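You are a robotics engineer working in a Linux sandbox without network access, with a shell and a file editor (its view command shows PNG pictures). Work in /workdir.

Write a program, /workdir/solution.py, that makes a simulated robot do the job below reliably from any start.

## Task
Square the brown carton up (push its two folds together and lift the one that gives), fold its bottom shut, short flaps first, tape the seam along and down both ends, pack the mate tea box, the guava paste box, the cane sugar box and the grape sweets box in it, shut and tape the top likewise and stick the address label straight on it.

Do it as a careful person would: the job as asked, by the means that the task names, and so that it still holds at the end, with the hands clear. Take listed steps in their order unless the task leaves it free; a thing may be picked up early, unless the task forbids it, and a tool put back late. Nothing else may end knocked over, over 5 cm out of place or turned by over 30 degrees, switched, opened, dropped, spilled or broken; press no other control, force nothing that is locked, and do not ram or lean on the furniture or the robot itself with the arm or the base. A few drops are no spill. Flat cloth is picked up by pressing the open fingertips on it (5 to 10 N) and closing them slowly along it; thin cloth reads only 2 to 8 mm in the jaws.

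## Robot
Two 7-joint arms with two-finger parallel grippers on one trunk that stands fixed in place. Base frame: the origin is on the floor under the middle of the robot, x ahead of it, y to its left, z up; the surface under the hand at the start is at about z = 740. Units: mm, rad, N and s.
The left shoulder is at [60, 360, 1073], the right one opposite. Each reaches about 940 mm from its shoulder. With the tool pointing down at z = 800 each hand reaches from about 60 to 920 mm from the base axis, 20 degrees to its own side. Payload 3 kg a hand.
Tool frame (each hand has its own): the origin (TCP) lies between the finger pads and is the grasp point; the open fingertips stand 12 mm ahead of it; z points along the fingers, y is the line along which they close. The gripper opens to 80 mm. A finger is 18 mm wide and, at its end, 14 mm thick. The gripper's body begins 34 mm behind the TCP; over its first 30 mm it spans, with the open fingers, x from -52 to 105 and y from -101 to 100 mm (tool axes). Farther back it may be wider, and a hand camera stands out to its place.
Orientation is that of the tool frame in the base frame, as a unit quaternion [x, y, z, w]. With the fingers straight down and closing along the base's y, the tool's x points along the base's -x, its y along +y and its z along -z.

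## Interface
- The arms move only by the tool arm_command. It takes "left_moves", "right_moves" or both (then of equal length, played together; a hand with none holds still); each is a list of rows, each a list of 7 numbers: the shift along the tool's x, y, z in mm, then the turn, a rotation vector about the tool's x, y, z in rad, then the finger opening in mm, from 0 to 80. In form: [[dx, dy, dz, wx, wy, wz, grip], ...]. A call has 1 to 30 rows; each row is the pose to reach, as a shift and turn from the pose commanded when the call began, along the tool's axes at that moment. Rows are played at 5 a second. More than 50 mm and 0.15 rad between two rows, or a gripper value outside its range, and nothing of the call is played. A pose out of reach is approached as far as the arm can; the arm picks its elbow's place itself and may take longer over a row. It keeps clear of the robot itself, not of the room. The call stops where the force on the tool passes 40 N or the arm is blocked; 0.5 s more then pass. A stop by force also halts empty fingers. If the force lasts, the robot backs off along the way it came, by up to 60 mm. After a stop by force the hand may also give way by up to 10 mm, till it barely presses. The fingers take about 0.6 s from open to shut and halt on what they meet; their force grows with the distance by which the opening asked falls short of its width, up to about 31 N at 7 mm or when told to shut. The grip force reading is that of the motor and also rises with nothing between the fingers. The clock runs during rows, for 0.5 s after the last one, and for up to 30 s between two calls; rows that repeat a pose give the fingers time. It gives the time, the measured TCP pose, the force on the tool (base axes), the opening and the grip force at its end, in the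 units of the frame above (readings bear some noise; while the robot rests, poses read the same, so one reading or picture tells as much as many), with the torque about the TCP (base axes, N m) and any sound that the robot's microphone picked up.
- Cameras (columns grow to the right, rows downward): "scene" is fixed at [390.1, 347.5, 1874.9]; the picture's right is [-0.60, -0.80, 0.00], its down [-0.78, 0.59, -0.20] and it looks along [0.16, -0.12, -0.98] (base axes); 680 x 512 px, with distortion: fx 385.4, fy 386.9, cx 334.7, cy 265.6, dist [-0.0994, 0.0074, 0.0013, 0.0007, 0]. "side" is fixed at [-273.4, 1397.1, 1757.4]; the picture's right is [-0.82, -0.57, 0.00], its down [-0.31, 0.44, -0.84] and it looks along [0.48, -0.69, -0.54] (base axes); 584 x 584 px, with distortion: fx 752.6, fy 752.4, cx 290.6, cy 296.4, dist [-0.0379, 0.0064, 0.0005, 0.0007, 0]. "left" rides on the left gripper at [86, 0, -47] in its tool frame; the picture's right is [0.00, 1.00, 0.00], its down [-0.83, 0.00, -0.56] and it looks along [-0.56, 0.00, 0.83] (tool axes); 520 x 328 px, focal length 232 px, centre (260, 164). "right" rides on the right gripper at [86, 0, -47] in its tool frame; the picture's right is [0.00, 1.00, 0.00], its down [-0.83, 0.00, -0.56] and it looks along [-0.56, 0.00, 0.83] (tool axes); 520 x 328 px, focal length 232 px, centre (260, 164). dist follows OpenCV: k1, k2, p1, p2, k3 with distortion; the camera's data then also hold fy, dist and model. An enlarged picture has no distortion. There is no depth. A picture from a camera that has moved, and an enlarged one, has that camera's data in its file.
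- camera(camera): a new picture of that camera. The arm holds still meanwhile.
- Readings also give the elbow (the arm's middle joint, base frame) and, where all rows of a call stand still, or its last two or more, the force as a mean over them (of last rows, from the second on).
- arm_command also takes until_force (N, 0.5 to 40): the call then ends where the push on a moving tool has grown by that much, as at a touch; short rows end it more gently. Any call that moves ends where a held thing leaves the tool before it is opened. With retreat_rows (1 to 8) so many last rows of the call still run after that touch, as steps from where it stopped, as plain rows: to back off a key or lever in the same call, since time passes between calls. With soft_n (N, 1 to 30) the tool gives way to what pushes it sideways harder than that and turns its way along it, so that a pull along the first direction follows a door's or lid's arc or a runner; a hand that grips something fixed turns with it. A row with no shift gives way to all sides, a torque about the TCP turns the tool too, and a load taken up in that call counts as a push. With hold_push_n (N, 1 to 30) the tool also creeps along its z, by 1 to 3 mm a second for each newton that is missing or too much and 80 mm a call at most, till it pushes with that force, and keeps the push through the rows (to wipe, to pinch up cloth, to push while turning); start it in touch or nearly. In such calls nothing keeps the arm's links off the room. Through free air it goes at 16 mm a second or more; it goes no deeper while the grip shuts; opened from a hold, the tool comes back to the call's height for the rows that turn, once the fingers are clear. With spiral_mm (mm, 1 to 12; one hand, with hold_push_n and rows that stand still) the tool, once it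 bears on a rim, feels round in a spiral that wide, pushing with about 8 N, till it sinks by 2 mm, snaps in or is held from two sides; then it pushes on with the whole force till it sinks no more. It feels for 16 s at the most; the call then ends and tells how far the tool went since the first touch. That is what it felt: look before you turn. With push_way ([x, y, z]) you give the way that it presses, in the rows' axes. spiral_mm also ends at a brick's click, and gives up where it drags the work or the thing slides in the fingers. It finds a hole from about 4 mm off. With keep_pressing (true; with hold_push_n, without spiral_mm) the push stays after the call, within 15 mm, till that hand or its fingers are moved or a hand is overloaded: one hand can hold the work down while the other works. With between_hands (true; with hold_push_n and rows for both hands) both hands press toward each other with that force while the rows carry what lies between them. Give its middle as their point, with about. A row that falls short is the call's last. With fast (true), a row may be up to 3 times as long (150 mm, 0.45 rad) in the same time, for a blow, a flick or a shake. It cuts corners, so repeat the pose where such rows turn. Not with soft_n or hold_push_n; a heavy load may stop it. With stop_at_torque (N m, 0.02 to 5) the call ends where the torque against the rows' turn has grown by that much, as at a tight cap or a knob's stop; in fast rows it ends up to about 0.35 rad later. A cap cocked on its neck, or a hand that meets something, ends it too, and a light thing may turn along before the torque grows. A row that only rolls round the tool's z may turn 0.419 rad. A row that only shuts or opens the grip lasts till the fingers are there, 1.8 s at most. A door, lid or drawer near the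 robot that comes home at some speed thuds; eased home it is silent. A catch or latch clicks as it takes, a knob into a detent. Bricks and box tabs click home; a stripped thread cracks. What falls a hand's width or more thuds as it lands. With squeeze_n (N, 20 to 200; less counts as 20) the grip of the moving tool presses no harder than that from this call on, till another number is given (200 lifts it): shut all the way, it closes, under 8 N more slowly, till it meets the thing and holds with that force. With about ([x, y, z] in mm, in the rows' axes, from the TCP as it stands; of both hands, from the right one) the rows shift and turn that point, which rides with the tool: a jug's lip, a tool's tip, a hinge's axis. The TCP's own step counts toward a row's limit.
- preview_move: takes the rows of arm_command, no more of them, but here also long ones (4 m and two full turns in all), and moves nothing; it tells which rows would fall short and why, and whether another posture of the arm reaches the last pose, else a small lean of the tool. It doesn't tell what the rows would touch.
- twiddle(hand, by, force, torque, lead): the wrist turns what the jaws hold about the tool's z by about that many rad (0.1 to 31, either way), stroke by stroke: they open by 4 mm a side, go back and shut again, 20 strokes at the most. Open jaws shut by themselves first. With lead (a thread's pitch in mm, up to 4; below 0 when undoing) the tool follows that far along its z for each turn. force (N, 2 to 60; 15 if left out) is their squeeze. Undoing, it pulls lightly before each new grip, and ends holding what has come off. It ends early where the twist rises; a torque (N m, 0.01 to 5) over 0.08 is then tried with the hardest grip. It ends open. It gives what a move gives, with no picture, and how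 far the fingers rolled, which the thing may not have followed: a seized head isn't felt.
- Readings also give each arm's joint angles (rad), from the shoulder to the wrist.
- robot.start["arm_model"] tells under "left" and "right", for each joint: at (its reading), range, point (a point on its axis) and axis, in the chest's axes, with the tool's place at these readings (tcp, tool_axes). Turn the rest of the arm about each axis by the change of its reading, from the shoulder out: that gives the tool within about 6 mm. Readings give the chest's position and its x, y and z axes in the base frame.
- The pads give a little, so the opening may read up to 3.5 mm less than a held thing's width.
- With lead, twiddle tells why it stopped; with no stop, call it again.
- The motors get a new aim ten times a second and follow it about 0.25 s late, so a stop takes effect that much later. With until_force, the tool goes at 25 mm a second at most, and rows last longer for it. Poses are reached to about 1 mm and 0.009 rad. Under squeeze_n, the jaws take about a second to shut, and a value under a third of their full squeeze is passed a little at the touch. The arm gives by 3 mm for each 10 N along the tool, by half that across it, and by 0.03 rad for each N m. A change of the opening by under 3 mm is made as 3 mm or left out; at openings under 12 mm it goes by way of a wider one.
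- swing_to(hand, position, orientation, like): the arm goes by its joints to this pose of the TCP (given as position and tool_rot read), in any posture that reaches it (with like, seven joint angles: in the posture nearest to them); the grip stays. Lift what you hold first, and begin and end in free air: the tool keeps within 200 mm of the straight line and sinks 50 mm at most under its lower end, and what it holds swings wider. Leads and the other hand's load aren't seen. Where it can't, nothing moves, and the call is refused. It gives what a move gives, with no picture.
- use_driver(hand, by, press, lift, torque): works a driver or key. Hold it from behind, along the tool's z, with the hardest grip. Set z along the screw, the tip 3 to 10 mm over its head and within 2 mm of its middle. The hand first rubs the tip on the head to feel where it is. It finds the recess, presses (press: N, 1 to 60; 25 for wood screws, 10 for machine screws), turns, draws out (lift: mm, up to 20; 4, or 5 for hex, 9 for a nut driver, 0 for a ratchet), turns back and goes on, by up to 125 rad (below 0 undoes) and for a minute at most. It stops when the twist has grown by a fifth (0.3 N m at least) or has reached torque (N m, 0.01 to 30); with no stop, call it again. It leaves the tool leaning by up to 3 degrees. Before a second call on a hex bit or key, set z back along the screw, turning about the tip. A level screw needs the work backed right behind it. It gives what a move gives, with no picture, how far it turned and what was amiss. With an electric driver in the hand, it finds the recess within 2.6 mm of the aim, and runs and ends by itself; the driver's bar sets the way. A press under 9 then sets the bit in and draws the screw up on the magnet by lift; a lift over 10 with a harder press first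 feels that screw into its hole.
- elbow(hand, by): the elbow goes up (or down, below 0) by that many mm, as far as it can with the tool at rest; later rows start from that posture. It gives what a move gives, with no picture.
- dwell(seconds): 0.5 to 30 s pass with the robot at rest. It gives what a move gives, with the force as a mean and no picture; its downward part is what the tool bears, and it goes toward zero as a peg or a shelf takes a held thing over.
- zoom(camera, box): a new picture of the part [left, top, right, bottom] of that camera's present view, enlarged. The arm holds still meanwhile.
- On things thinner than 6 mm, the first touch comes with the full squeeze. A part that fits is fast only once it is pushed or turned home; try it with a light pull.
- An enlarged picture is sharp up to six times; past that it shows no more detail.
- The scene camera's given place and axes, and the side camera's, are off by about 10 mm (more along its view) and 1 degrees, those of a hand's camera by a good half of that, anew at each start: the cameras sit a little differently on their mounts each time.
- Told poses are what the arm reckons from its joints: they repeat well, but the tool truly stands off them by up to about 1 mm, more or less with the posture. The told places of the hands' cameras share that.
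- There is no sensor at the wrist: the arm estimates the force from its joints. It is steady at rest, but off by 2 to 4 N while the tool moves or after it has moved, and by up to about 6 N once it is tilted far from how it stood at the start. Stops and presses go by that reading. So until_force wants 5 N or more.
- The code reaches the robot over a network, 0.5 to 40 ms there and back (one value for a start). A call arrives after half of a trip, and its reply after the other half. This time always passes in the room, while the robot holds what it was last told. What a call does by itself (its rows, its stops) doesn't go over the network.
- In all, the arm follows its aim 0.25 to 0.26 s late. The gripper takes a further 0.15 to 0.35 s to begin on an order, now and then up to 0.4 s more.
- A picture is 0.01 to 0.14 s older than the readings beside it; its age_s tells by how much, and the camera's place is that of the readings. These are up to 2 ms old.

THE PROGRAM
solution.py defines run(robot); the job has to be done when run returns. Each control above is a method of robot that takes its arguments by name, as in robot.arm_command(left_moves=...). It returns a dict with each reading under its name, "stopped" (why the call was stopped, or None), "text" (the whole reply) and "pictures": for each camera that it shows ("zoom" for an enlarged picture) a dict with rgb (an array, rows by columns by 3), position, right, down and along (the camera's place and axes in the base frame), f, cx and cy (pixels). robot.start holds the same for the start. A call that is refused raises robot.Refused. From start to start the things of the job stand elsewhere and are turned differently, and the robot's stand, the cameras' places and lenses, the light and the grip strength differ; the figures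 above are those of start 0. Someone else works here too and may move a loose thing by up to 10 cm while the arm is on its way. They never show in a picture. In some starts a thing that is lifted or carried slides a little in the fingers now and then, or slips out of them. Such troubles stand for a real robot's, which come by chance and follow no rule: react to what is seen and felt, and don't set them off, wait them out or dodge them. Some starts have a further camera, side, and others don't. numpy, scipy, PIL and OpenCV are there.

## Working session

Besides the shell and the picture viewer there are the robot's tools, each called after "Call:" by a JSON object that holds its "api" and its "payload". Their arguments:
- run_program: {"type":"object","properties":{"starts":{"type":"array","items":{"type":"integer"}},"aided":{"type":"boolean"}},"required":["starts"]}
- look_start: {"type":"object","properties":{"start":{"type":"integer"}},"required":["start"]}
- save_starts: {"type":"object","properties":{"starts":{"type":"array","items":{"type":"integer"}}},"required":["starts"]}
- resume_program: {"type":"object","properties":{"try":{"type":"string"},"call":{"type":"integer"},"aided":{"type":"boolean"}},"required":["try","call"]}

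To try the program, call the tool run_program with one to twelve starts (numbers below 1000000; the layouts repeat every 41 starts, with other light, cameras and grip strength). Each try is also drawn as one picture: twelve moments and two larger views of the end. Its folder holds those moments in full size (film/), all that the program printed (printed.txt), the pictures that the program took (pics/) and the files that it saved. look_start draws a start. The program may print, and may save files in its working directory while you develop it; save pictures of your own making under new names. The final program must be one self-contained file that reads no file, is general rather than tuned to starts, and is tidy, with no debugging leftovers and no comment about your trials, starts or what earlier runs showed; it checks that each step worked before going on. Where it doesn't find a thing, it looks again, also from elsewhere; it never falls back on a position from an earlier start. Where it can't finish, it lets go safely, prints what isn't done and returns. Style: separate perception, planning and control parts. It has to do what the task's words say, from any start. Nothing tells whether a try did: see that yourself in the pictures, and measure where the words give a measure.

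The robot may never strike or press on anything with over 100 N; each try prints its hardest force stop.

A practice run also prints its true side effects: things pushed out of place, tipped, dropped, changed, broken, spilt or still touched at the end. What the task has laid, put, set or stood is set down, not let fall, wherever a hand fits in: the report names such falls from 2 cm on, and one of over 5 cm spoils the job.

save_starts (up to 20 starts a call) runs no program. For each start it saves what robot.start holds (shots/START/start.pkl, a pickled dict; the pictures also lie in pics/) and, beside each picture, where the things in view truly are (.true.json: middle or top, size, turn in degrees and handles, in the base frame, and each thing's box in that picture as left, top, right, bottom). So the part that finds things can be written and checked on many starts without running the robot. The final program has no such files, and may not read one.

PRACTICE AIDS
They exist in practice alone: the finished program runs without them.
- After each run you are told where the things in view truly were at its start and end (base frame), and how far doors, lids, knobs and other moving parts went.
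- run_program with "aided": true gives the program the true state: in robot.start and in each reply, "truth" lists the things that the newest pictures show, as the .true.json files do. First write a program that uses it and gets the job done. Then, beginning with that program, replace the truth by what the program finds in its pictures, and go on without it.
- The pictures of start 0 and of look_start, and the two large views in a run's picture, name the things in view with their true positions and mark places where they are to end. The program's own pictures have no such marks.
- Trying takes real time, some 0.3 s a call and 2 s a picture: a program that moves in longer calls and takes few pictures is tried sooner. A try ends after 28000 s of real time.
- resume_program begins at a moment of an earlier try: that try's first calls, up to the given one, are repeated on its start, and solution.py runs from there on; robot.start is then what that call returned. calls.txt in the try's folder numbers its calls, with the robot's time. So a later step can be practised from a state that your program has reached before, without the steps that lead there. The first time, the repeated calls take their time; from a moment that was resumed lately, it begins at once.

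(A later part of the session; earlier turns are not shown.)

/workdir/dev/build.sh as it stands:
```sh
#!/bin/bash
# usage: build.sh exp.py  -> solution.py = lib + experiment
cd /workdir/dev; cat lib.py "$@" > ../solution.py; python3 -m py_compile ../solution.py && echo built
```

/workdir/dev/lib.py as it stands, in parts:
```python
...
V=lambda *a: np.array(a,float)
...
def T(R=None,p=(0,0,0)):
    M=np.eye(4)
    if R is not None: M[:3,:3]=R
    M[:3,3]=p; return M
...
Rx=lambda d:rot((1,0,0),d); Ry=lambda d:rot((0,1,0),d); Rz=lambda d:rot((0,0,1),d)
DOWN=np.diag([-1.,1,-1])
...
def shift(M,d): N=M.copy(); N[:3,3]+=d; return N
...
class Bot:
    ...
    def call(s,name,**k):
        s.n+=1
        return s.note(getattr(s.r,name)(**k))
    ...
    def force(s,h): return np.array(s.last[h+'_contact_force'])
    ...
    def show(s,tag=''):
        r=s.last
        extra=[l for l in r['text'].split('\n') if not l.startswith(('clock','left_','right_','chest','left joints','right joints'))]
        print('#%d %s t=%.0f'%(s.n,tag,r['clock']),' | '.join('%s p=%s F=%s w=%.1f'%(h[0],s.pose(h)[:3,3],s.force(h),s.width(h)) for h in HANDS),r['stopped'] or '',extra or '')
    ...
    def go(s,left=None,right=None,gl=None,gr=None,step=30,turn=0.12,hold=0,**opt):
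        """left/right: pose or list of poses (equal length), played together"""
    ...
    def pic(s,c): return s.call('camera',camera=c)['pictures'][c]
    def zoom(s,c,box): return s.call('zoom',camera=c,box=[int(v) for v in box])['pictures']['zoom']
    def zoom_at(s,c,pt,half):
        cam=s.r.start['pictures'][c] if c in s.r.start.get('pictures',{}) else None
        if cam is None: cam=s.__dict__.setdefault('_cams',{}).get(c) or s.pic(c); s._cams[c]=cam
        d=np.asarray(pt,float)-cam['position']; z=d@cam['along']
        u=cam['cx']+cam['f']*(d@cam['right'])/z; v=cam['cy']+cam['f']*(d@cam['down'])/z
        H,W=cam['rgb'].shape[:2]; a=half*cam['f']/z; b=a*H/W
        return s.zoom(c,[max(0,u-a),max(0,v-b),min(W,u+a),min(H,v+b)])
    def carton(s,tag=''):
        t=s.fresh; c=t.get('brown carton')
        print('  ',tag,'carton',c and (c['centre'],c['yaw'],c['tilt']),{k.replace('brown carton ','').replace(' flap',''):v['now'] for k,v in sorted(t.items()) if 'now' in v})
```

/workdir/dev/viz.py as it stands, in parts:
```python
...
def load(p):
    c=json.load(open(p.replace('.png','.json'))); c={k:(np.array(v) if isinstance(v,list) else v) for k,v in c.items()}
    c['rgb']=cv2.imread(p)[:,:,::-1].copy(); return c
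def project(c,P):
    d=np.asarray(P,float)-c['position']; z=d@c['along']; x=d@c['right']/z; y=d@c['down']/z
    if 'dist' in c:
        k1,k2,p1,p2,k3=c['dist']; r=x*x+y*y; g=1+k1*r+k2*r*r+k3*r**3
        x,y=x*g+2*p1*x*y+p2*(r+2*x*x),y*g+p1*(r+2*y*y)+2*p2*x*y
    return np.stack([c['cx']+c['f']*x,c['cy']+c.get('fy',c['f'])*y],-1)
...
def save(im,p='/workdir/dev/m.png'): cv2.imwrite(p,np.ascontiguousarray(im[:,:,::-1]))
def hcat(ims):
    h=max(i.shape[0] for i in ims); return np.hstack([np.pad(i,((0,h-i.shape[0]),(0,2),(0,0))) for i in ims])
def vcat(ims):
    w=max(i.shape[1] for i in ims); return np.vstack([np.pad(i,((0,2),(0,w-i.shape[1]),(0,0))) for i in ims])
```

Call:
{"api": "run_program", "payload": {"starts": [0], "aided": true}}

```text
start 0: the program ran to its end; ended at 18 s after 11 calls; force stops 0; side effects: none; picture: runs/007_start0/film.png
truly, at the start (base frame, mm): brown carton middle [575.0, 155.0, 742.0], turned -90.0 degrees; mate tea box middle [506.0, 385.0, 759.0], turned -136.0 degrees; brown carton inside top [520.0, 155.0, 818.0], turned -90.0 degrees; guava paste box middle [439.0, 528.0, 757.0], turned 87.0 degrees; cane sugar box middle [619.0, 355.0, 755.0], turned -63.0 degrees; grape sweets box middle [719.0, 391.0, 756.0], turned 103.0 degrees; address label middle [565.0, -370.0, 815.0], turned -90.0 degrees; brown carton back top flap middle [674.0, 5.0, 751.0], turned to 0.0 degrees (shut 90.0, open 0.0); brown carton back wall middle [575.0, 5.0, 751.0], turned to 178.0 degrees (shut 90.0, open 0.0); red tape gun middle [614.0, -218.0, 769.0], turned 5.0 degrees; brown carton back bottom flap middle [476.0, 5.0, 751.0], turned to 0.0 degrees (shut 90.0, open 0.0); brown carton front top flap middle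 [674.0, 155.0, 742.0], turned to 0.0 degrees (shut 90.0, open 0.0); brown carton left top flap middle [670.0, 190.0, 748.0], turned to 0.0 degrees (shut 90.0, open 0.0); brown carton left bottom flap middle [480.0, 190.0, 748.0], turned to 0.0 degrees (shut 90.0, open 0.0); table football ball middle [557.0, 554.0, 763.0], turned -176.0 degrees; brown carton left wall middle [575.0, 190.0, 748.0], turned to 2.0 degrees (shut 90.0, open 0.0)
truly, at the end (base frame, mm): brown carton middle [575.0, 155.0, 742.0], turned -90.0 degrees; mate tea box middle [506.0, 385.0, 759.0], turned -136.0 degrees; brown carton inside top [520.0, 155.0, 818.0], turned -90.0 degrees; guava paste box middle [439.0, 528.0, 757.0], turned 87.0 degrees; cane sugar box middle [619.0, 355.0, 755.0], turned -63.0 degrees; grape sweets box middle [719.0, 391.0, 756.0], turned 103.0 degrees; address label middle [565.0, -370.0, 815.0], turned -90.0 degrees; red tape gun middle [614.0, -218.0, 769.0], turned 5.0 degrees; brown carton back wall middle [575.0, 5.0, 751.0], turned to 178.0 degrees (shut 90.0, open 0.0); brown carton back bottom flap middle [476.0, 5.0, 751.0], turned to 0.0 degrees (shut 90.0, open 0.0); brown carton back top flap middle [674.0, 5.0, 751.0], turned to 0.0 degrees (shut 90.0, open 0.0); label feeder middle [591.0, -370.0, 777.0], turned -90.0 degrees; brown carton left wall middle [575.0, 190.0, 748.0], turned to 2.0 degrees (shut 90.0, open 0.0); brown carton left bottom flap middle [480.0, 190.0, 748.0], turned to 0.0 degrees (shut 90.0, open 0.0); brown carton front bottom flap middle [476.0, 155.0, 742.0], turned to 0.0 degrees (shut 90.0, open 0.0); brown carton left top flap middle [670.0, 190.0, 748.0], turned to 0.0 degrees (shut 90.0, open 0.0)
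truly, parts that move: brown carton back top flap turns from 90 (shut) to 0 (open) degrees: 0 at the start, 0 to 0 on the way, 0 at the end; brown carton back wall turns from 90 (shut) to 0 (open) degrees: 178 at the start, 178 to 178 on the way, 178 at the end; brown carton back bottom flap turns from 90 (shut) to 0 (open) degrees: 0 at the start, 0 to 0 on the way, 0 at the end; brown carton front top flap turns from 90 (shut) to 0 (open) degrees: 0 at the start, 0 to 0 on the way, 0 at the end; brown carton left top flap turns from 90 (shut) to 0 (open) degrees: 0 at the start, 0 to 0 on the way, 0 at the end; brown carton left bottom flap turns from 90 (shut) to 0 (open) degrees: 0 at the start, 0 to 0 on the way, 0 at the end; brown carton left wall turns from 90 (shut) to 0 (open) degrees: 2 at the start, 2 to 2 on the way, 2 at the end; brown carton front bottom flap turns from 90 (shut) to 0 (open) degrees: 0 at the start, 0 to 0 on the way, 0 at the end
#2  t=5 l p=[ 560.2  232.7 1104.5] F=[ 1.   0.4 -3.1] w=80.0 | r p=[ 560.1 -100.   999.9] F=[ 1.4 -1.4 -1.6] w=80.0
```

```bash
cd /workdir/dev; python3 - <<'E'
from viz import *
import glob
F=sorted(glob.glob('../runs/007_start0/pics/*zoom.png')); C=[load(f) for f in F]
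def side(c,k,hw,z0,z1,g):
    xs=np.arange(-hw,hw,1/k); zs=np.arange(z1,z0,-1/k); X,Z=np.meshgrid(xs,zs)
    uv=project(c,np.stack([X+560,np.full_like(X,-100),Z+1000],-1)).astype(np.float32)-.5
    im=cv2.remap(c['rgb'],uv[...,0],uv[...,1],cv2.INTER_CUBIC); o=im.copy()
    for x in range(-hw,hw,g): cv2.line(o,(int((x+hw)*k),0),(int((x+hw)*k),im.shape[0]),(255,0,0)); cv2.putText(im,str(x),(int((x+hw)*k),10),0,.3,(255,0,0))
    for z in range(z0,z1,g): cv2.line(o,(0,int((z1-z)*k)),(im.shape[1],int((z1-z)*k)),(255,0,0)); cv2.putText(im,str(z),(0,int((z1-z)*k)),0,.3,(255,0,0))
    return cv2.addWeighted(im,.8,o,.2,0)
save(vcat([hcat([side(c,2,120,-40,210,20) for c in C[:3]]),hcat([side(c,4,80,-30,70,10) for c in C[3:]])]))
E
```

```text
(no output)
```

View /workdir/dev/m.png

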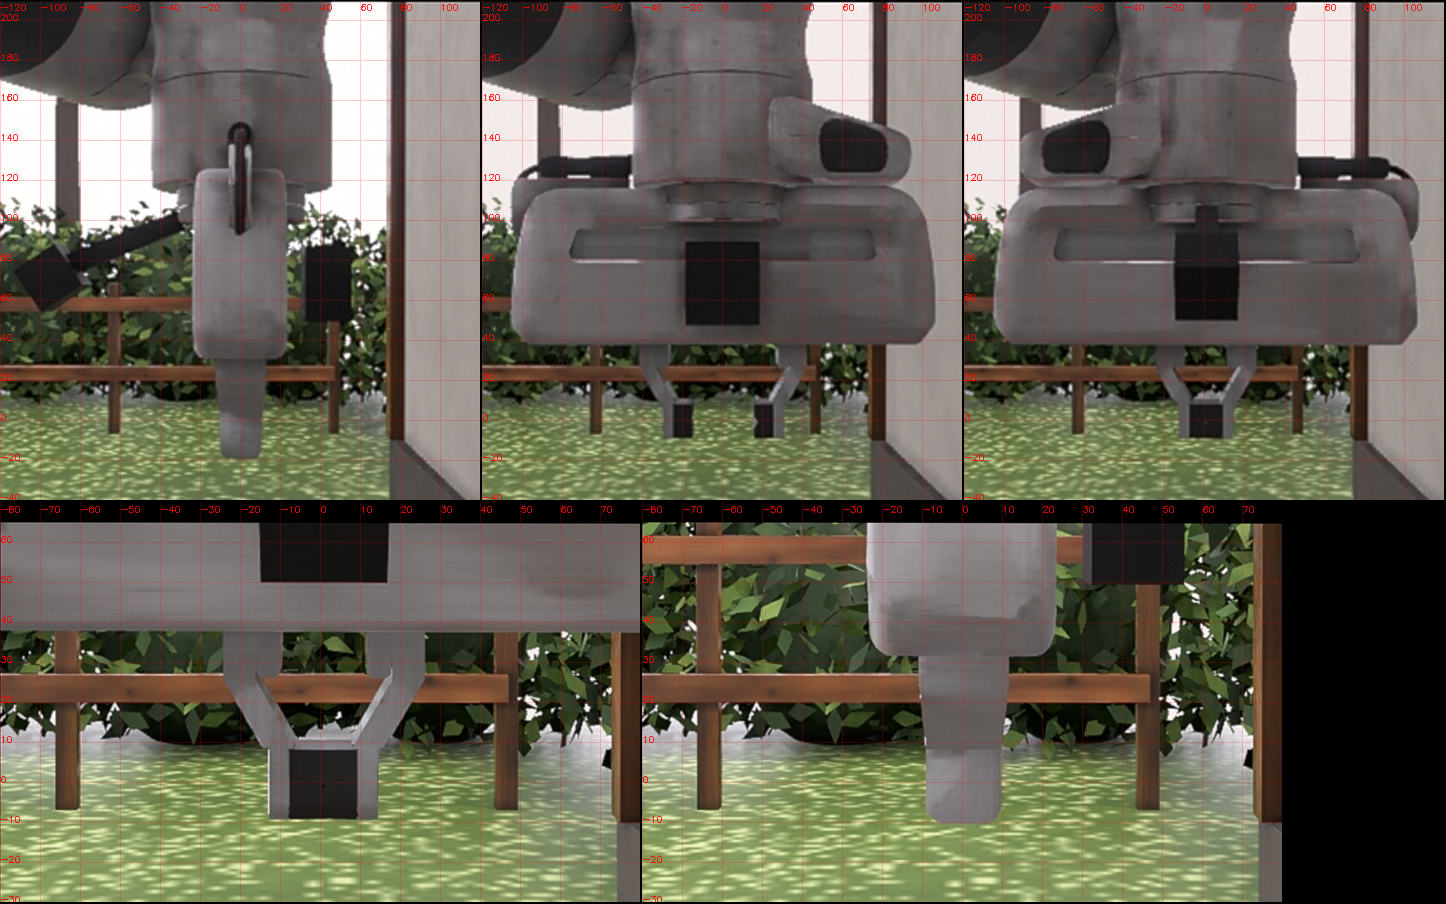

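```bash
cd /workdir/dev && cat > e1.py <<'E'
def tip(R,p): return T(R,np.asarray(p,float)-R[:,2]*10)
def run(robot):
    b=Bot(robot); t0=time.time()
    RL=Rz(-90)@DOWN   # camera to +y
    RR=Rz(-90)@DOWN   # camera to +y (inward)
    b.go(left=T(RL,(560,290,900)),right=T(RR,(545,-125,900)),gl=50,gr=30); b.show()
    b.go(left=tip(RL,(560,285,744)),right=tip(RR,(545,-122,744)),hold=1); b.show()
    b.go(left=tip(RL,(560,275,744)),right=tip(RR,(545,-115,744)),hold=2); b.show(); b.carton()
    for y in (-113,-111,-109,-107):
        b.go(right=tip(RR,(545,y,744)),hold=2); b.show(); b.carton()
    for a in (3,6,10,15,20,30,40,50,60,70,80,90):
        c,s=np.cos(np.radians(a)),np.sin(np.radians(a))
        tl=np.clip((a-30)*.7,0,42); hl=np.clip((a-30)*.7,0,42)
        L=tip(Rx(-tl)@RL,(560,275+hl*c/max(s,.1)*-1,744+hl))
        b.go(left=L,right=tip(RR,(545,45-150*c-9+4*c-4*s,max(744,742+150*s-12))),hold=2); b.show(a); b.carton()
        if a in(10,30,60,90): b.pic('side')
    b.call('dwell',seconds=2); b.show()
    b.go(right=shift(b.cmd['right'],V(0,-60,0))); b.pic('side'); b.carton()
    b.call('dwell',seconds=5); b.carton()
E
./build.sh e1.py
```

```text
built
```

Call:
{"api": "run_program", "payload": {"starts": [0], "aided": true}}

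```text
start 0: the program ran to its end; ended at 34 s after 27 calls; force stops 1, the hardest at 48 N; side effects: parcel mate is still touched; picture: runs/008_start0/film.png
truly, at the start (base frame, mm): brown carton middle [575.0, 155.0, 742.0], turned -90.0 degrees; mate tea box middle [506.0, 385.0, 759.0], turned -136.0 degrees; brown carton inside top [520.0, 155.0, 818.0], turned -90.0 degrees; guava paste box middle [439.0, 528.0, 757.0], turned 87.0 degrees; cane sugar box middle [619.0, 355.0, 755.0], turned -63.0 degrees; grape sweets box middle [719.0, 391.0, 756.0], turned 103.0 degrees; address label middle [565.0, -370.0, 815.0], turned -90.0 degrees; brown carton back top flap middle [674.0, 5.0, 751.0], turned to 0.0 degrees (shut 90.0, open 0.0); brown carton back wall middle [575.0, 5.0, 751.0], turned to 178.0 degrees (shut 90.0, open 0.0); red tape gun middle [614.0, -218.0, 769.0], turned 5.0 degrees; brown carton back bottom flap middle [476.0, 5.0, 751.0], turned to 0.0 degrees (shut 90.0, open 0.0); brown carton front top flap middle [674.0, 155.0, 742.0], turned to 0.0 degrees (shut 90.0, open 0.0); brown carton left top flap middle [670.0, 190.0, 748.0], turned to 0.0 degrees (shut 90.0, open 0.0); brown carton left bottom flap middle [480.0, 190.0, 748.0], turned to 0.0 degrees (shut 90.0, open 0.0); table football ball middle [557.0, 554.0, 763.0], turned -176.0 degrees; brown carton left wall middle [575.0, 190.0, 748.0], turned to 2.0 degrees (shut 90.0, open 0.0)
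truly, at the end (base frame, mm): brown carton middle [576.0, 259.0, 742.0], turned -91.0 degrees; mate tea box middle [509.0, 416.0, 762.0], turned -154.0 degrees; brown carton inside top [521.0, 261.0, 819.0], turned -91.0 degrees; guava paste box middle [439.0, 528.0, 757.0], turned 87.0 degrees; cane sugar box middle [623.0, 424.0, 755.0], turned -68.0 degrees; grape sweets box middle [724.0, 419.0, 756.0], turned 95.0 degrees; address label middle [565.0, -370.0, 815.0], turned -90.0 degrees; brown carton left wall middle [576.0, 294.0, 748.0], turned to 2.0 degrees (shut 90.0, open 0.0); brown carton left bottom flap middle [482.0, 297.0, 748.0], turned to 0.3 degrees (shut 90.0, open 0.0); brown carton front bottom flap middle [477.0, 262.0, 742.0], turned to 0.0 degrees (shut 90.0, open 0.0); brown carton left top flap middle [671.0, 292.0, 748.0], turned to 0.4 degrees (shut 90.0, open 0.0); brown carton front top flap middle [674.0, 257.0, 742.0], turned to -0.1 degrees (shut 90.0, open 0.0); brown carton back wall middle [572.0, 109.0, 751.0], turned to 178.0 degrees (shut 90.0, open 0.0); brown carton back bottom flap middle [473.0, 112.0, 751.0], turned to 0.4 degrees (shut 90.0, open 0.0); brown carton back top flap middle [671.0, 107.0, 751.0], turned to 0.3 degrees (shut 90.0, open 0.0); red tape gun middle [614.0, -218.0, 769.0], turned 5.0 degrees
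truly, parts that move: brown carton back top flap turns from 90 (shut) to 0 (open) degrees: 0 at the start, 0 to 0.3 on the way, 0.3 at the end; brown carton back wall turns from 90 (shut) to 0 (open) degrees: 178 at the start, 178 to 178 on the way, 178 at the end; brown carton back bottom flap turns from 90 (shut) to 0 (open) degrees: 0 at the start, 0 to 0.4 on the way, 0.4 at the end; brown carton front top flap turns from 90 (shut) to 0 (open) degrees: 0 at the start, -0.1 to 0 on the way, -0.1 at the end; brown carton left top flap turns from 90 (shut) to 0 (open) degrees: 0 at the start, 0 to 0.4 on the way, 0.4 at the end; brown carton left bottom flap turns from 90 (shut) to 0 (open) degrees: 0 at the start, 0 to 0.3 on the way, 0.3 at the end; brown carton left wall turns from 90 (shut) to 0 (open) degrees: 2 at the start, 2 to 2 on the way, 2 at the end; brown carton front bottom flap turns from 90 (shut) to 0 (open) degrees: 0 at the start, -0.1 to 0 on the way, 0 at the end
tool passed its limit at 48 N (the readings are from after the stop); the commanded pose is now the measured one ['stops so far: 1, the hardest at 48 N', 'stopped in row 2 (right hand): the force on the tool passed its limit at 48 N (the readings are from after the stop); the commanded pose is now the measured one']
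    carton ([576.0, 168.0, 767.0], -90.0, 13) {'back bottom': 0.0, 'back top': 0.0, 'back wall': 178.0, 'front bottom': -0.0, 'front top': 0.0, 'left bottom': 0.0, 'left top': 0.0, 'left wall': 2.0}
#18 60 t=21 l p=[561.1 267.4 776.7] F=[0.3 8.2 3.2] w=50.1 | r p=[545.8 -45.8 870.8] F=[  1.5 -13.   -0.4] w=30.4  ['stops so far: 1, the hardest at 48 N']
    carton ([576.0, 208.0, 776.0], -91.0, 18) {'back bottom': 0.0, 'back top': 0.0, 'back wall': 178.0, 'front bottom': -0.1, 'front top': -0.0, 'left bottom': 0.1, 'left top': 0.0, 'left wall': 2.0}
#20 70 t=23 l p=[561.6 271.5 784.6] F=[0.1 9.9 4.5] w=50.1 | r p=[546.1 -24.5 881.9] F=[  1.4 -14.7   1.8] w=30.4  ['stops so far: 1, the hardest at 48 N']
    carton ([576.0, 226.0, 780.0], -91.0, 20) {'back bottom': 0.0, 'back top': 0.0, 'back wall': 178.0, 'front bottom': -0.1, 'front top': -0.0, 'left bottom': 0.1, 'left top': 0.0, 'left wall': 2.0}
#21 80 t=24 l p=[561.9 279.2 792.1] F=[-1.  13.4  5.5] w=49.9 | r p=[546.6  -2.4 888.4] F=[  2.4 -19.6   1.4] w=30.4  ['stops so far: 1, the hardest at 48 N']
    carton ([577.0, 247.0, 782.0], -91.0, 21) {'back bottom': 0.0, 'back top': 0.0, 'back wall': 178.0, 'front bottom': -0.1, 'front top': -0.0, 'left bottom': 0.2, 'left top': 0.2, 'left wall': 2.0}
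#22 90 t=25 l p=[562.6 288.3 799.2] F=[-1.1 16.8  9. ] w=50.1 | r p=[547.2  21.3 890.8] F=[  2.3 -23.2   2.7] w=30.4  ['stops so far: 1, the hardest at 48 N']
    carton ([577.0, 269.0, 782.0], -91.0, 22) {'back bottom': 0.0, 'back top': 0.0, 'back wall': 178.0, 'front bottom': -0.1, 'front top': -0.0, 'left bottom': 0.3, 'left top': 0.3, 'left wall': 2.0}
#24  t=28 l p=[562.7 288.5 799.2] F=[-1.3 17.   9.5] w=50.1 | r p=[547.   21.5 890.6] F=[  2.5 -22.9   2.3] w=30.4  ['stops so far: 1, the hardest at 48 N']
    carton ([576.0, 259.0, 742.0], -91.0, 0) {'back bottom': 0.4, 'back top': 0.3, 'back wall': 178.0, 'front bottom': 0.0, 'front top': -0.1, 'left bottom': 0.3, 'left top': 0.4, 'left wall': 2.0}
    carton ([576.0, 259.0, 742.0], -91.0, 0) {'back bottom': 0.4, 'back top': 0.3, 'back wall': 178.0, 'front bottom': 0.0, 'front top': -0.1, 'left bottom': 0.3, 'left top': 0.4, 'left wall': 2.0}
```

```bash
cd /workdir; cut -c1-230 runs/008_start0/printed.txt | sed "s/'back bottom.*'left wall'/LW/" | head -32
```

```text
#1  t=4 l p=[560.3 290.2 900.1] F=[-0.9  0.2  0.6] w=50.1 | r p=[ 544.9 -124.8  899.9] F=[ 2.  -2.2 -3. ] w=30.4  
#2  t=5 l p=[560.3 284.9 754.4] F=[-0.5  2.   1.3] w=50.1 | r p=[ 544.8 -121.9  753.6] F=[ 0.9 -1.9 -1.7] w=30.4  
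#3  t=6 l p=[560.  275.4 754.6] F=[0.4 0.8 0. ] w=50.1 | r p=[ 544.7 -115.1  754. ] F=[ 1.2 -1.3 -0.7] w=30.4  
    carton ([575.0, 155.0, 742.0], -90.0, 0) {LW: 2.0}
#4  t=8 l p=[560.  275.3 754.7] F=[0.5 1.  0. ] w=50.1 | r p=[ 545.2 -113.   753.7] F=[ 1.4 -1.4 -1.1] w=30.4  
    carton ([575.0, 156.0, 742.0], -90.0, 0) {LW: 2.0}
#5  t=9 l p=[560.  275.9 754.7] F=[ 0.4  3.3 -0.1] w=50.1 | r p=[ 545.1 -111.8  753.8] F=[ 2.5 -3.2 -1.5] w=30.4  
    carton ([575.0, 157.0, 742.0], -90.0, 0) {LW: 2.0}
#6  t=10 l p=[560.2 276.8 754.6] F=[0.9 5.8 0.1] w=50.1 | r p=[ 545.  -110.7  753.9] F=[ 1.8 -6.6 -0.7] w=30.4  
    carton ([575.0, 158.0, 742.0], -90.0, 0) {LW: 2.0}
#7  t=11 l p=[560.2 277.7 754.8] F=[0.7 7.6 0.2] w=50.1 | r p=[ 545.2 -109.8  753.5] F=[ 1.6 -8.4 -0.3] w=30.4  
    carton ([575.0, 159.0, 742.0], -90.0, 0) {LW: 2.0}
#8 3 t=12 l p=[560.3 276.7 754.7] F=[0.6 5.2 0.2] w=50.1 | r p=[ 545.3 -111.   753.6] F=[ 0.9 -3.1 -1.4] w=30.4  
    carton ([575.0, 157.0, 742.0], -90.0, 0) {LW: 2.0}
#9 6 t=13 l p=[560.3 276.7 754.6] F=[0.5 5.2 0.2] w=50.1 | r p=[ 545.2 -111.   754.9] F=[ 0.9 -3.2 -2.4] w=30.4  
    carton ([575.0, 157.0, 742.0], -90.0, 0) {LW: 2.0}
#10 10 t=14 l p=[560.3 276.9 754.6] F=[0.7 5.6 0.2] w=50.1 | r p=[ 545.  -110.6  765.4] F=[ 0.8 -4.8 -4.4] w=30.4  
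    carton ([575.0, 158.0, 745.0], -90.0, 2) {LW: 2.0}
#12 15 t=15 l p=[560.3 277.9 754.3] F=[ 0.6  7.7 -0.2] w=50.1 | r p=[ 545.6 -109.   778.3] F=[ 1.6 -7.7 -3.6] w=30.3  
    carton ([576.0, 159.0, 749.0], -90.0, 4) {LW: 2.0}
#13 20 t=16 l p=[560.2 278.8 754.3] F=[-0.2 10.3  0.4] w=50.1 | r p=[ 545.5 -106.3  791.1] F=[  2.1 -10.6  -2.4] w=30.4  
    carton ([575.0, 160.0, 753.0], -90.0, 6) {LW: 2.0}
#14 30 t=18 l p=[560.1 282.1 754.2] F=[ 0.4 16.2  0.3] w=50.1 | r p=[546.  -99.  815.1] F=[  0.6 -15.4  -0.1] w=30.4  
    carton ([575.0, 164.0, 762.0], -90.0, 10) {LW: 2.0}
#16 40 t=19 l p=[560.6 283.3 756.9] F=[  1.   37.3 -10.3] w=50.1 | r p=[547.8 -94.  837.9] F=[  0.  -38.5   5.9] w=30.4  
    carton ([576.0, 166.0, 771.0], -90.0, 14) {LW: 2.0}
#17 50 t=20 l p=[559.9 285.8 757.8] F=[-0.7  4.2 -0.4] w=50.1 | r p=[548.2 -92.9 838.7] F=[ 1.2 -1.9 -1.8] w=30.4 stopped in row 2 (right hand): the force on the tool passed its limit at 48 N (the readings are from after the stop)
    carton ([576.0, 168.0, 767.0], -90.0, 13) {LW: 2.0}
#18 60 t=21 l p=[561.1 267.4 776.7] F=[0.3 8.2 3.2] w=50.1 | r p=[545.8 -45.8 870.8] F=[  1.5 -13.   -0.4] w=30.4  ['stops so far: 1, the hardest at 48 N']
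    carton ([576.0, 208.0, 776.0], -91.0, 18) {LW: 2.0}
#20 70 t=23 l p=[561.6 271.5 784.6] F=[0.1 9.9 4.5] w=50.1 | r p=[546.1 -24.5 881.9] F=[  1.4 -14.7   1.8] w=30.4  ['stops so far: 1, the hardest at 48 N']
    carton ([576.0, 226.0, 780.0], -91.0, 20) {LW: 2.0}
```

View /workdir/runs/008_start0/film.png

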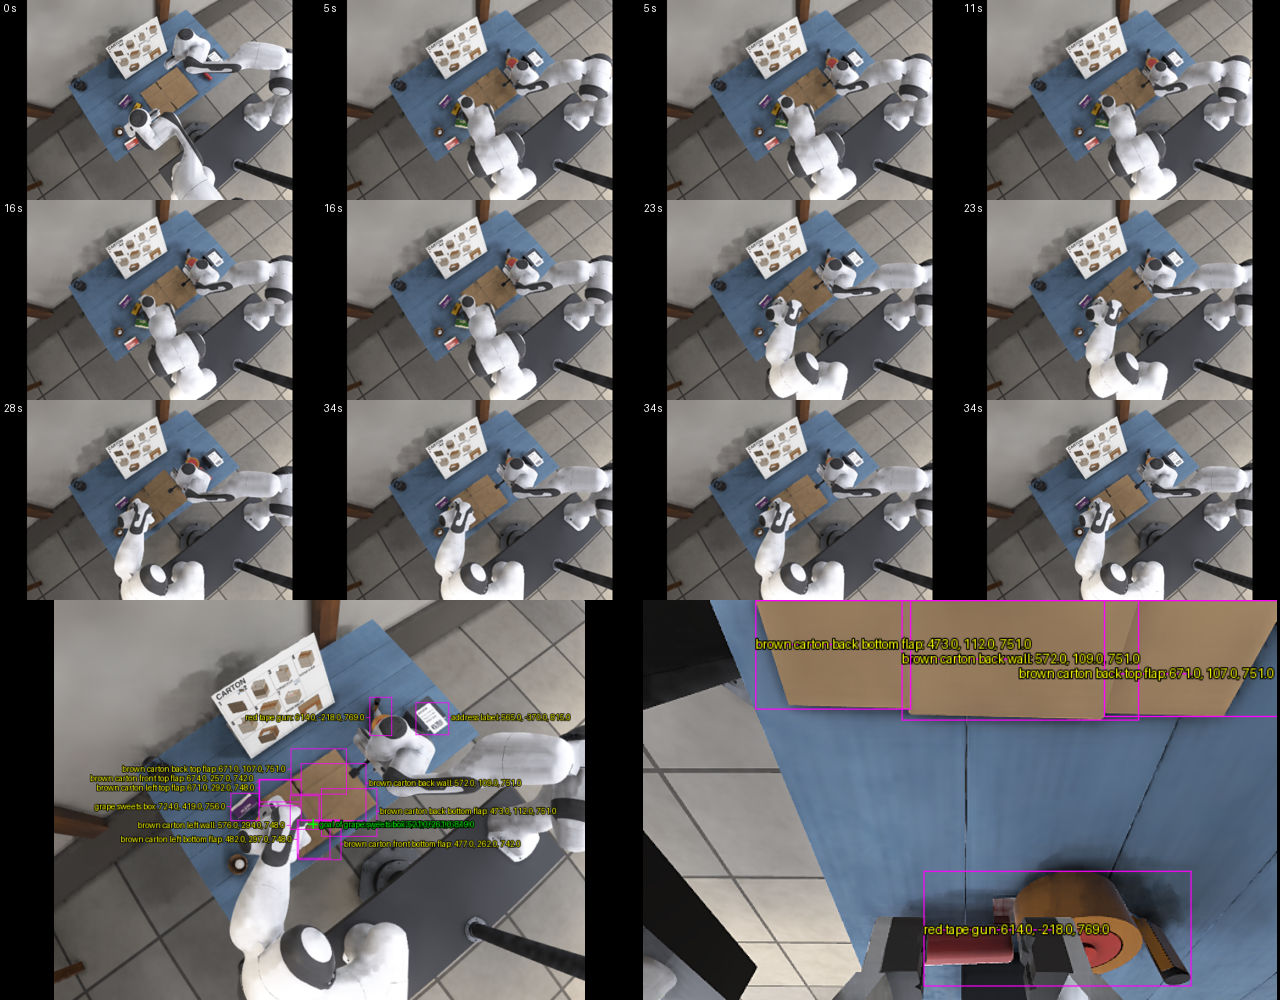

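```bash
cd /workdir/dev && python3 - <<'E'
s=open('lib.py').read()
s=s[:s.index("    def carton(")]+'''    def carton(s,tag=''):
        t=s.fresh; c=t.get('brown carton')
        d={''.join(w[0] for w in k.replace('brown carton ','').replace(' flap','').split()):v['now'] for k,v in sorted(t.items()) if 'now' in v}
        print('  ',tag,'carton',c and '%s yaw %s tilt %s'%(c['centre'],c['yaw'],c['tilt']),' '.join('%s=%.1f'%kv for kv in d.items()))
def tip(R,p): return T(R,np.asarray(p,float)-R[:,2]*10)
'''
s=s.replace("if not l.startswith(('clock',","if not l.startswith(('stops so far','stopped in','clock',")
open('lib.py','w').write(s)
E
cat > e1.py <<'E'
def run(robot):
    b=Bot(robot); t0=time.time()
    RL=Rz(-90)@DOWN; RR=Rz(-90)@DOWN
    b.go(left=T(RL,(560,290,900)),right=T(RR,(545,-125,900)),gl=50,gr=30); b.pic('scene')
    def squeeze(F):
        for i in range(3):
            f=(b.force('left')[1]-b.force('right')[1])/2
            d=np.clip((F-f)*.28,-6,4)
            b.go(left=shift(b.cmd['left'],V(0,-d,0)),right=shift(b.cmd['right'],V(0,d,0)),step=2,hold=1)
    for zl,zr in ((742.5,742.5),(742.5,749)):
        b.go(left=tip(RL,(560,285,zl)),right=tip(RR,(545,-122,zr)),hold=1); b.show()
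        b.go(left=tip(RL,(560,274,zl)),right=tip(RR,(545,-114,zr)),hold=1); b.show(); b.carton()
        for F in (15,25,34):
            squeeze(F); b.show(F); b.carton()
        R0=b.cmd['right']; L0=b.cmd['left']
        for dz in (3,6,10,16):
            b.go(right=shift(R0,V(0,0,dz)),hold=2); b.show('R%d'%dz); b.carton()
        b.go(right=R0)
        for dz in (3,6,10,16):
            b.go(left=shift(L0,V(0,0,dz)),hold=2); b.show('L%d'%dz); b.carton()
        b.go(left=L0)
E
./build.sh e1.py
```

```text
built
```

Call:
{"api": "run_program", "payload": {"starts": [0], "aided": true}}

```text
start 0: the program ran to its end; ended at 47 s after 44 calls; force stops 1, the hardest at 76 N; side effects: parcel is still touched; parcel right is still touched; parcel back is still touched; parcel left is still touched; picture: runs/009_start0/film.png
truly, at the start (base frame, mm): brown carton middle [575.0, 155.0, 742.0], turned -90.0 degrees; mate tea box middle [506.0, 385.0, 759.0], turned -136.0 degrees; brown carton inside top [520.0, 155.0, 818.0], turned -90.0 degrees; guava paste box middle [439.0, 528.0, 757.0], turned 87.0 degrees; cane sugar box middle [619.0, 355.0, 755.0], turned -63.0 degrees; grape sweets box middle [719.0, 391.0, 756.0], turned 103.0 degrees; address label middle [565.0, -370.0, 815.0], turned -90.0 degrees; brown carton back top flap middle [674.0, 5.0, 751.0], turned to 0.0 degrees (shut 90.0, open 0.0); brown carton back wall middle [575.0, 5.0, 751.0], turned to 178.0 degrees (shut 90.0, open 0.0); red tape gun middle [614.0, -218.0, 769.0], turned 5.0 degrees; brown carton back bottom flap middle [476.0, 5.0, 751.0], turned to 0.0 degrees (shut 90.0, open 0.0); brown carton front top flap middle [674.0, 155.0, 742.0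], turned to 0.0 degrees (shut 90.0, open 0.0); brown carton left top flap middle [670.0, 190.0, 748.0], turned to 0.0 degrees (shut 90.0, open 0.0); brown carton left bottom flap middle [480.0, 190.0, 748.0], turned to 0.0 degrees (shut 90.0, open 0.0); table football ball middle [557.0, 554.0, 763.0], turned -176.0 degrees; brown carton left wall middle [575.0, 190.0, 748.0], turned to 2.0 degrees (shut 90.0, open 0.0)
truly, at the end (base frame, mm): brown carton middle [577.0, 161.0, 743.0], turned -90.0 degrees; mate tea box middle [506.0, 385.0, 759.0], turned -136.0 degrees; brown carton inside top [522.0, 161.0, 820.0], turned -90.0 degrees; guava paste box middle [439.0, 528.0, 757.0], turned 87.0 degrees; cane sugar box middle [619.0, 355.0, 755.0], turned -63.0 degrees; grape sweets box middle [719.0, 391.0, 756.0], turned 103.0 degrees; address label middle [565.0, -370.0, 815.0], turned -90.0 degrees; brown carton left wall middle [577.0, 197.0, 750.0], turned to 2.0 degrees (shut 90.0, open 0.0); brown carton left bottom flap middle [482.0, 197.0, 750.0], turned to 0.0 degrees (shut 90.0, open 0.0); brown carton back wall middle [576.0, 11.0, 750.0], turned to 178.0 degrees (shut 90.0, open 0.0); brown carton back bottom flap middle [477.0, 12.0, 750.0], turned to 0.0 degrees (shut 90.0, open 0.0); brown carton left top flap middle [672.0, 196.0, 750.0], turned to 0.0 degrees (shut 90.0, open 0.0); red tape gun middle [614.0, -218.0, 769.0], turned 5.0 degrees; brown carton front bottom flap middle [478.0, 162.0, 743.0], turned to 0.0 degrees (shut 90.0, open 0.0); brown carton front top flap middle [675.0, 161.0, 743.0], turned to 0.1 degrees (shut 90.0, open 0.0); brown carton back top flap middle [675.0, 11.0, 750.0], turned to 0.0 degrees (shut 90.0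, open 0.0)
truly, parts that move: brown carton back top flap turns from 90 (shut) to 0 (open) degrees: 0 at the start, 0 to 0 on the way, 0 at the end; brown carton back wall turns from 90 (shut) to 0 (open) degrees: 178 at the start, 172.5 to 178 on the way, 178 at the end; brown carton back bottom flap turns from 90 (shut) to 0 (open) degrees: 0 at the start, 0 to 0 on the way, 0 at the end; brown carton front top flap turns from 90 (shut) to 0 (open) degrees: 0 at the start, 0 to 0.1 on the way, 0.1 at the end; brown carton left top flap turns from 90 (shut) to 0 (open) degrees: 0 at the start, 0 to 0 on the way, 0 at the end; brown carton left bottom flap turns from 90 (shut) to 0 (open) degrees: 0 at the start, 0 to 0 on the way, 0 at the end; brown carton left wall turns from 90 (shut) to 0 (open) degrees: 2 at the start, 2 to 7.5 on the way, 2 at the end; brown carton front bottom flap turns from 90 (shut) to 0 (open) degrees: 0 at the start, 0 to 0 on the way, 0 at the end
] F=[-1.4 10.1  0.3] w=50.1 | r p=[ 545.6 -106.3  759.3] F=[  3.3 -10.8  -0.3] w=30.3  
    carton [577.0, 162.0, 742.0] yaw -90.0 tilt 0 bb=0.0 bt=0.0 bw=178.0 fb=0.0 ft=0.0 lb=0.0 lt=0.0 lw=2.0
#31 25 t=34 l p=[561.5 280.8 752.1] F=[-1.5 23.7  1. ] w=50.1 | r p=[ 546.2 -106.3  758. ] F=[  1.  -24.9   1.5] w=30.3  
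    carton [576.0, 162.0, 743.0] yaw -90.0 tilt 0 bb=0.0 bt=0.0 bw=178.0 fb=0.0 ft=0.0 lb=0.0 lt=0.0 lw=2.0
#34 34 t=37 l p=[561.6 280.7 752.1] F=[-0.2 33.2  1.7] w=50.1 | r p=[ 546.7 -106.2  758. ] F=[  1.2 -34.2   2.5] w=30.3  
    carton [577.0, 162.0, 743.0] yaw -90.0 tilt 0 bb=0.0 bt=0.0 bw=178.0 fb=0.0 ft=0.0 lb=0.0 lt=0.0 lw=2.0
#35 R3 t=38 l p=[561.4 280.5 752.2] F=[-0.4 32.8  1.7] w=50.1 | r p=[ 546.1 -106.3  758.6] F=[  1.6 -33.2  -0.9] w=30.3  
    carton [576.0, 162.0, 743.0] yaw -90.0 tilt 0 bb=0.0 bt=0.0 bw=177.9 fb=0.0 ft=0.1 lb=0.0 lt=0.0 lw=2.1
#36 R6 t=39 l p=[561.3 280.4 752.2] F=[-0.3 32.5  1.6] w=50.1 | r p=[ 545.7 -106.4  762. ] F=[  1.  -32.7   0.3] w=30.3  
    carton [576.0, 161.0, 743.0] yaw -90.0 tilt 0 bb=0.0 bt=0.0 bw=176.6 fb=0.0 ft=0.1 lb=0.0 lt=0.0 lw=3.4
#37 R10 t=40 l p=[561.2 280.4 752.2] F=[-0.7 32.7  1.4] w=50.1 | r p=[ 546.1 -106.1  767.3] F=[  1.4 -32.9   0.6] w=30.3  
    carton [576.0, 161.0, 742.0] yaw -90.0 tilt 0 bb=0.0 bt=0.0 bw=174.6 fb=0.0 ft=0.1 lb=0.0 lt=0.0 lw=5.4
#38 R16 t=41 l p=[561.2 280.3 752.2] F=[-0.6 32.5  1.4] w=50.1 | r p=[ 546.3 -105.5  772.7] F=[  0.6 -31.3   0.8] w=30.3  
    carton [576.0, 161.0, 742.0] yaw -90.0 tilt 0 bb=0.0 bt=0.0 bw=172.5 fb=0.0 ft=0.1 lb=0.0 lt=0.0 lw=7.5
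#40 L3 t=43 l p=[560.9 280.3 754.6] F=[-0.6 32.7 -0.7] w=50.1 | r p=[ 546.  -106.7  756.2] F=[  0.9 -31.9  -0.9] w=30.3  
    carton [576.0, 161.0, 744.0] yaw -90.0 tilt 1 bb=0.0 bt=0.0 bw=178.0 fb=0.0 ft=0.1 lb=0.0 lt=0.0 lw=2.0
#41 L6 t=44 l p=[561.2 280.1 758.1] F=[-0.2 31.7 -0.3] w=50.1 | r p=[ 545.9 -106.4  756. ] F=[  1.  -31.3  -1.5] w=30.3  
    carton [576.0, 162.0, 746.0] yaw -90.0 tilt 2 bb=0.0 bt=0.0 bw=177.3 fb=0.0 ft=0.1 lb=0.0 lt=0.0 lw=2.7
#42 L10 t=45 l p=[560.8 280.  761.4] F=[ 0.6 33.3 -0.2] w=50.1 | r p=[ 545.9 -106.6  755.9] F=[  1.1 -31.7  -1.7] w=30.3  
    carton [576.0, 161.0, 748.0] yaw -90.0 tilt 3 bb=0.0 bt=0.0 bw=176.3 fb=0.0 ft=0.1 lb=0.0 lt=0.0 lw=3.7
#43 L16 t=46 l p=[561.8 279.7 768.5] F=[ 0.  32.6  0.7] w=50.1 | r p=[ 546.  -106.5  755.9] F=[  1.1 -31.6  -1.9] w=30.3  
    carton [577.0, 161.0, 751.0] yaw -90.0 tilt 5 bb=0.0 bt=0.0 bw=174.5 fb=0.0 ft=0.1 lb=0.0 lt=0.0 lw=5.5
```

```bash
cd /workdir; cut -c1-230 runs/009_start0/printed.txt | sed "s/bb=.*lw/lw/" | paste - - | head -16
```

```text
#3  t=5 l p=[559.8 285.2 752.3] F=[-0.7  2.3  0.7] w=50.1 | r p=[ 545.1 -121.9  752.5] F=[ 0.2 -2.2 -1.5] w=30.4  	#4  t=6 l p=[560.  274.  753.1] F=[ 0.7  0.7 -0.2] w=50.1 | r p=[ 544.7 -114.3  752.8] F=[ 1.9 -1.  -1.7] w=30.4  
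    carton [575.0, 155.0, 742.0] yaw -90.0 tilt 0 lw=2.0	#7 15 t=9 l p=[560.1 274.1 752.5] F=[ 1.2 13.9  0.9] w=50.1 | r p=[ 545.4 -113.7  752.5] F=[  1.  -15.8   1.3] w=30.6  
    carton [575.0, 155.0, 742.0] yaw -90.0 tilt 0 lw=2.0	#10 25 t=12 l p=[561.  274.  752.7] F=[ 1.6 24.6  1.3] w=50.1 | r p=[ 546.  -113.5  752.5] F=[  0.1 -25.2   2.8] w=30.6  
    carton [576.0, 155.0, 742.0] yaw -90.0 tilt 0 lw=2.0	#13 34 t=15 l p=[560.9 273.9 752.7] F=[ 2.6 32.2  0.7] w=50.2 | r p=[ 546.  -113.4  752.6] F=[ -1.9 -34.1   5.7] w=30.6  
    carton [576.0, 155.0, 742.0] yaw -90.0 tilt 0 lw=2.0	#14 R3 t=16 l p=[560.8 273.9 752.7] F=[ 1.  32.4  2. ] w=49.9 | r p=[ 546.3 -113.4  753. ] F=[  0.4 -32.5  -1.9] w=30.6  
    carton [576.0, 155.0, 742.0] yaw -90.0 tilt 0 lw=2.2	#15 R6 t=17 l p=[560.9 274.  752.7] F=[ 1.2 32.6  2. ] w=49.9 | r p=[ 545.6 -113.2  755.8] F=[  0.5 -31.5  -3.8] w=30.6  
    carton [576.0, 155.0, 742.0] yaw -90.0 tilt 0 lw=3.3	#16 R10 t=18 l p=[560.9 274.  752.6] F=[ 1.1 32.2  1.8] w=49.9 | r p=[ 546.  -113.2  760.2] F=[  0.  -31.5  -1. ] w=30.6  
    carton [576.0, 155.0, 742.0] yaw -90.0 tilt 0 lw=5.0	#17 R16 t=19 l p=[560.9 273.5 752.6] F=[ 1.5 31.5  1.8] w=49.9 | r p=[ 546.1 -112.9  766.8] F=[  0.4 -30.2  -1.7] w=30.6  
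    carton [576.0, 154.0, 742.0] yaw -90.0 tilt 0 lw=7.5	#19 L3 t=22 l p=[560.8 273.8 755.7] F=[ 0.9  0.9 -0.7] w=50.1 | r p=[ 546.1 -114.1  752.6] F=[ 1.2 -0.8 -1.1] w=30.4  
    carton [576.0, 154.0, 742.0] yaw -90.0 tilt 0 lw=2.0	#20 L6 t=23 l p=[561.1 273.8 758.3] F=[ 0.5  0.5 -0.8] w=50.1 | r p=[ 546.1 -114.1  752.6] F=[ 1.2 -0.8 -1. ] w=30.4  
    carton [576.0, 154.0, 742.0] yaw -90.0 tilt 0 lw=2.0	#21 L10 t=24 l p=[560.7 273.8 762.4] F=[ 0.4  0.3 -1.6] w=50.1 | r p=[ 546.1 -114.1  752.6] F=[ 1.1 -0.8 -1. ] w=30.4  
    carton [576.0, 154.0, 742.0] yaw -90.0 tilt 0 lw=2.0	#22 L16 t=25 l p=[561.2 273.6 768.8] F=[ 0.5  0.5 -0.1] w=50.1 | r p=[ 546.1 -114.1  752.6] F=[ 1.1 -0.7 -0.9] w=30.4  
    carton [576.0, 154.0, 742.0] yaw -90.0 tilt 0 lw=2.0	#24  t=27 l p=[560.9 299.6 752.3] F=[-1.4 -0.4  0.5] w=50.1 | r p=[ 544.8 -121.8  759.2] F=[ 1.4 -0.6 -1.9] w=30.4  
#25  t=28 l p=[560.3 288.6 752.3] F=[-1.5 -0.3  0.2] w=50.1 | r p=[ 544.9 -113.6  758.9] F=[ 0.9 -1.4 -1.8] w=30.4  	    carton [576.0, 155.0, 742.0] yaw -90.0 tilt 0 lw=2.0
#28 15 t=31 l p=[560.9 280.9 752.3] F=[-1.4 10.1  0.3] w=50.1 | r p=[ 545.6 -106.3  759.3] F=[  3.3 -10.8  -0.3] w=30.3  	    carton [577.0, 162.0, 742.0] yaw -90.0 tilt 0 lw=2.0
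#31 25 t=34 l p=[561.5 280.8 752.1] F=[-1.5 23.7  1. ] w=50.1 | r p=[ 546.2 -106.3  758. ] F=[  1.  -24.9   1.5] w=30.3  	    carton [576.0, 162.0, 743.0] yaw -90.0 tilt 0 lw=2.0
```

```bash
cd /workdir/dev && cat > e1.py <<'E'
def run(robot):
    b=Bot(robot); t0=time.time()
    RL=Rz(-90)@DOWN; RR=Rz(-90)@DOWN
    b.go(left=T(RL,(560,290,900)),right=T(RR,(545,-125,900)),gl=50,gr=30); b.pic('scene')
    def squeeze(F):
        for i in range(3):
            f=(b.force('left')[1]-b.force('right')[1])/2
            d=np.clip((F-f)*.28,-6,4)
            b.go(left=shift(b.cmd['left'],V(0,-d,0)),right=shift(b.cmd['right'],V(0,d,0)),step=2,hold=1)
    b.go(left=tip(RL,(560,285,743)),right=tip(RR,(545,-122,743)),hold=1)
    b.go(left=tip(RL,(560,274,743)),right=tip(RR,(545,-114,743)),hold=1)
    squeeze(32); b.show(); b.carton()
    for a,F in ((8,32),(14,28),(20,22),(30,16),(40,12),(50,10),(60,8),(70,8),(80,8),(90,8),(100,8),(110,8)):
        c,s=np.cos(np.radians(a)),np.sin(np.radians(a))
        tl=np.clip((a-30)*.7,0,60); hl=np.clip((a-30)*.9,0,70)
        pre=F*.28
        # leading edge of left finger touches the wall at height hl
        R=Rx(-tl)@RL
        edge=V(560,265+(-hl*c/s+3.7/s if hl>0 else 0)-pre,743+hl)
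        L=tip(R,edge+R[:,0]*9)
        Rr=tip(RR,(545,45-150*c-9-3.7*s+pre,743+150*s-5-min(12,a*.2)))
        b.go(left=L,right=Rr,hold=2,step=12); b.show(a); b.carton()
        if a in(30,60,90,110): b.zoom_at('side',(575,120,830),260)
    b.call('dwell',seconds=2); b.show()
    for i in range(5):
        b.go(right=shift(b.cmd['right'],V(0,-25,0)),hold=2); b.show(); b.carton()
    b.call('dwell',seconds=10); b.carton(); b.zoom_at('side',(575,120,830),260)
E
./build.sh e1.py
```

```text
built
```

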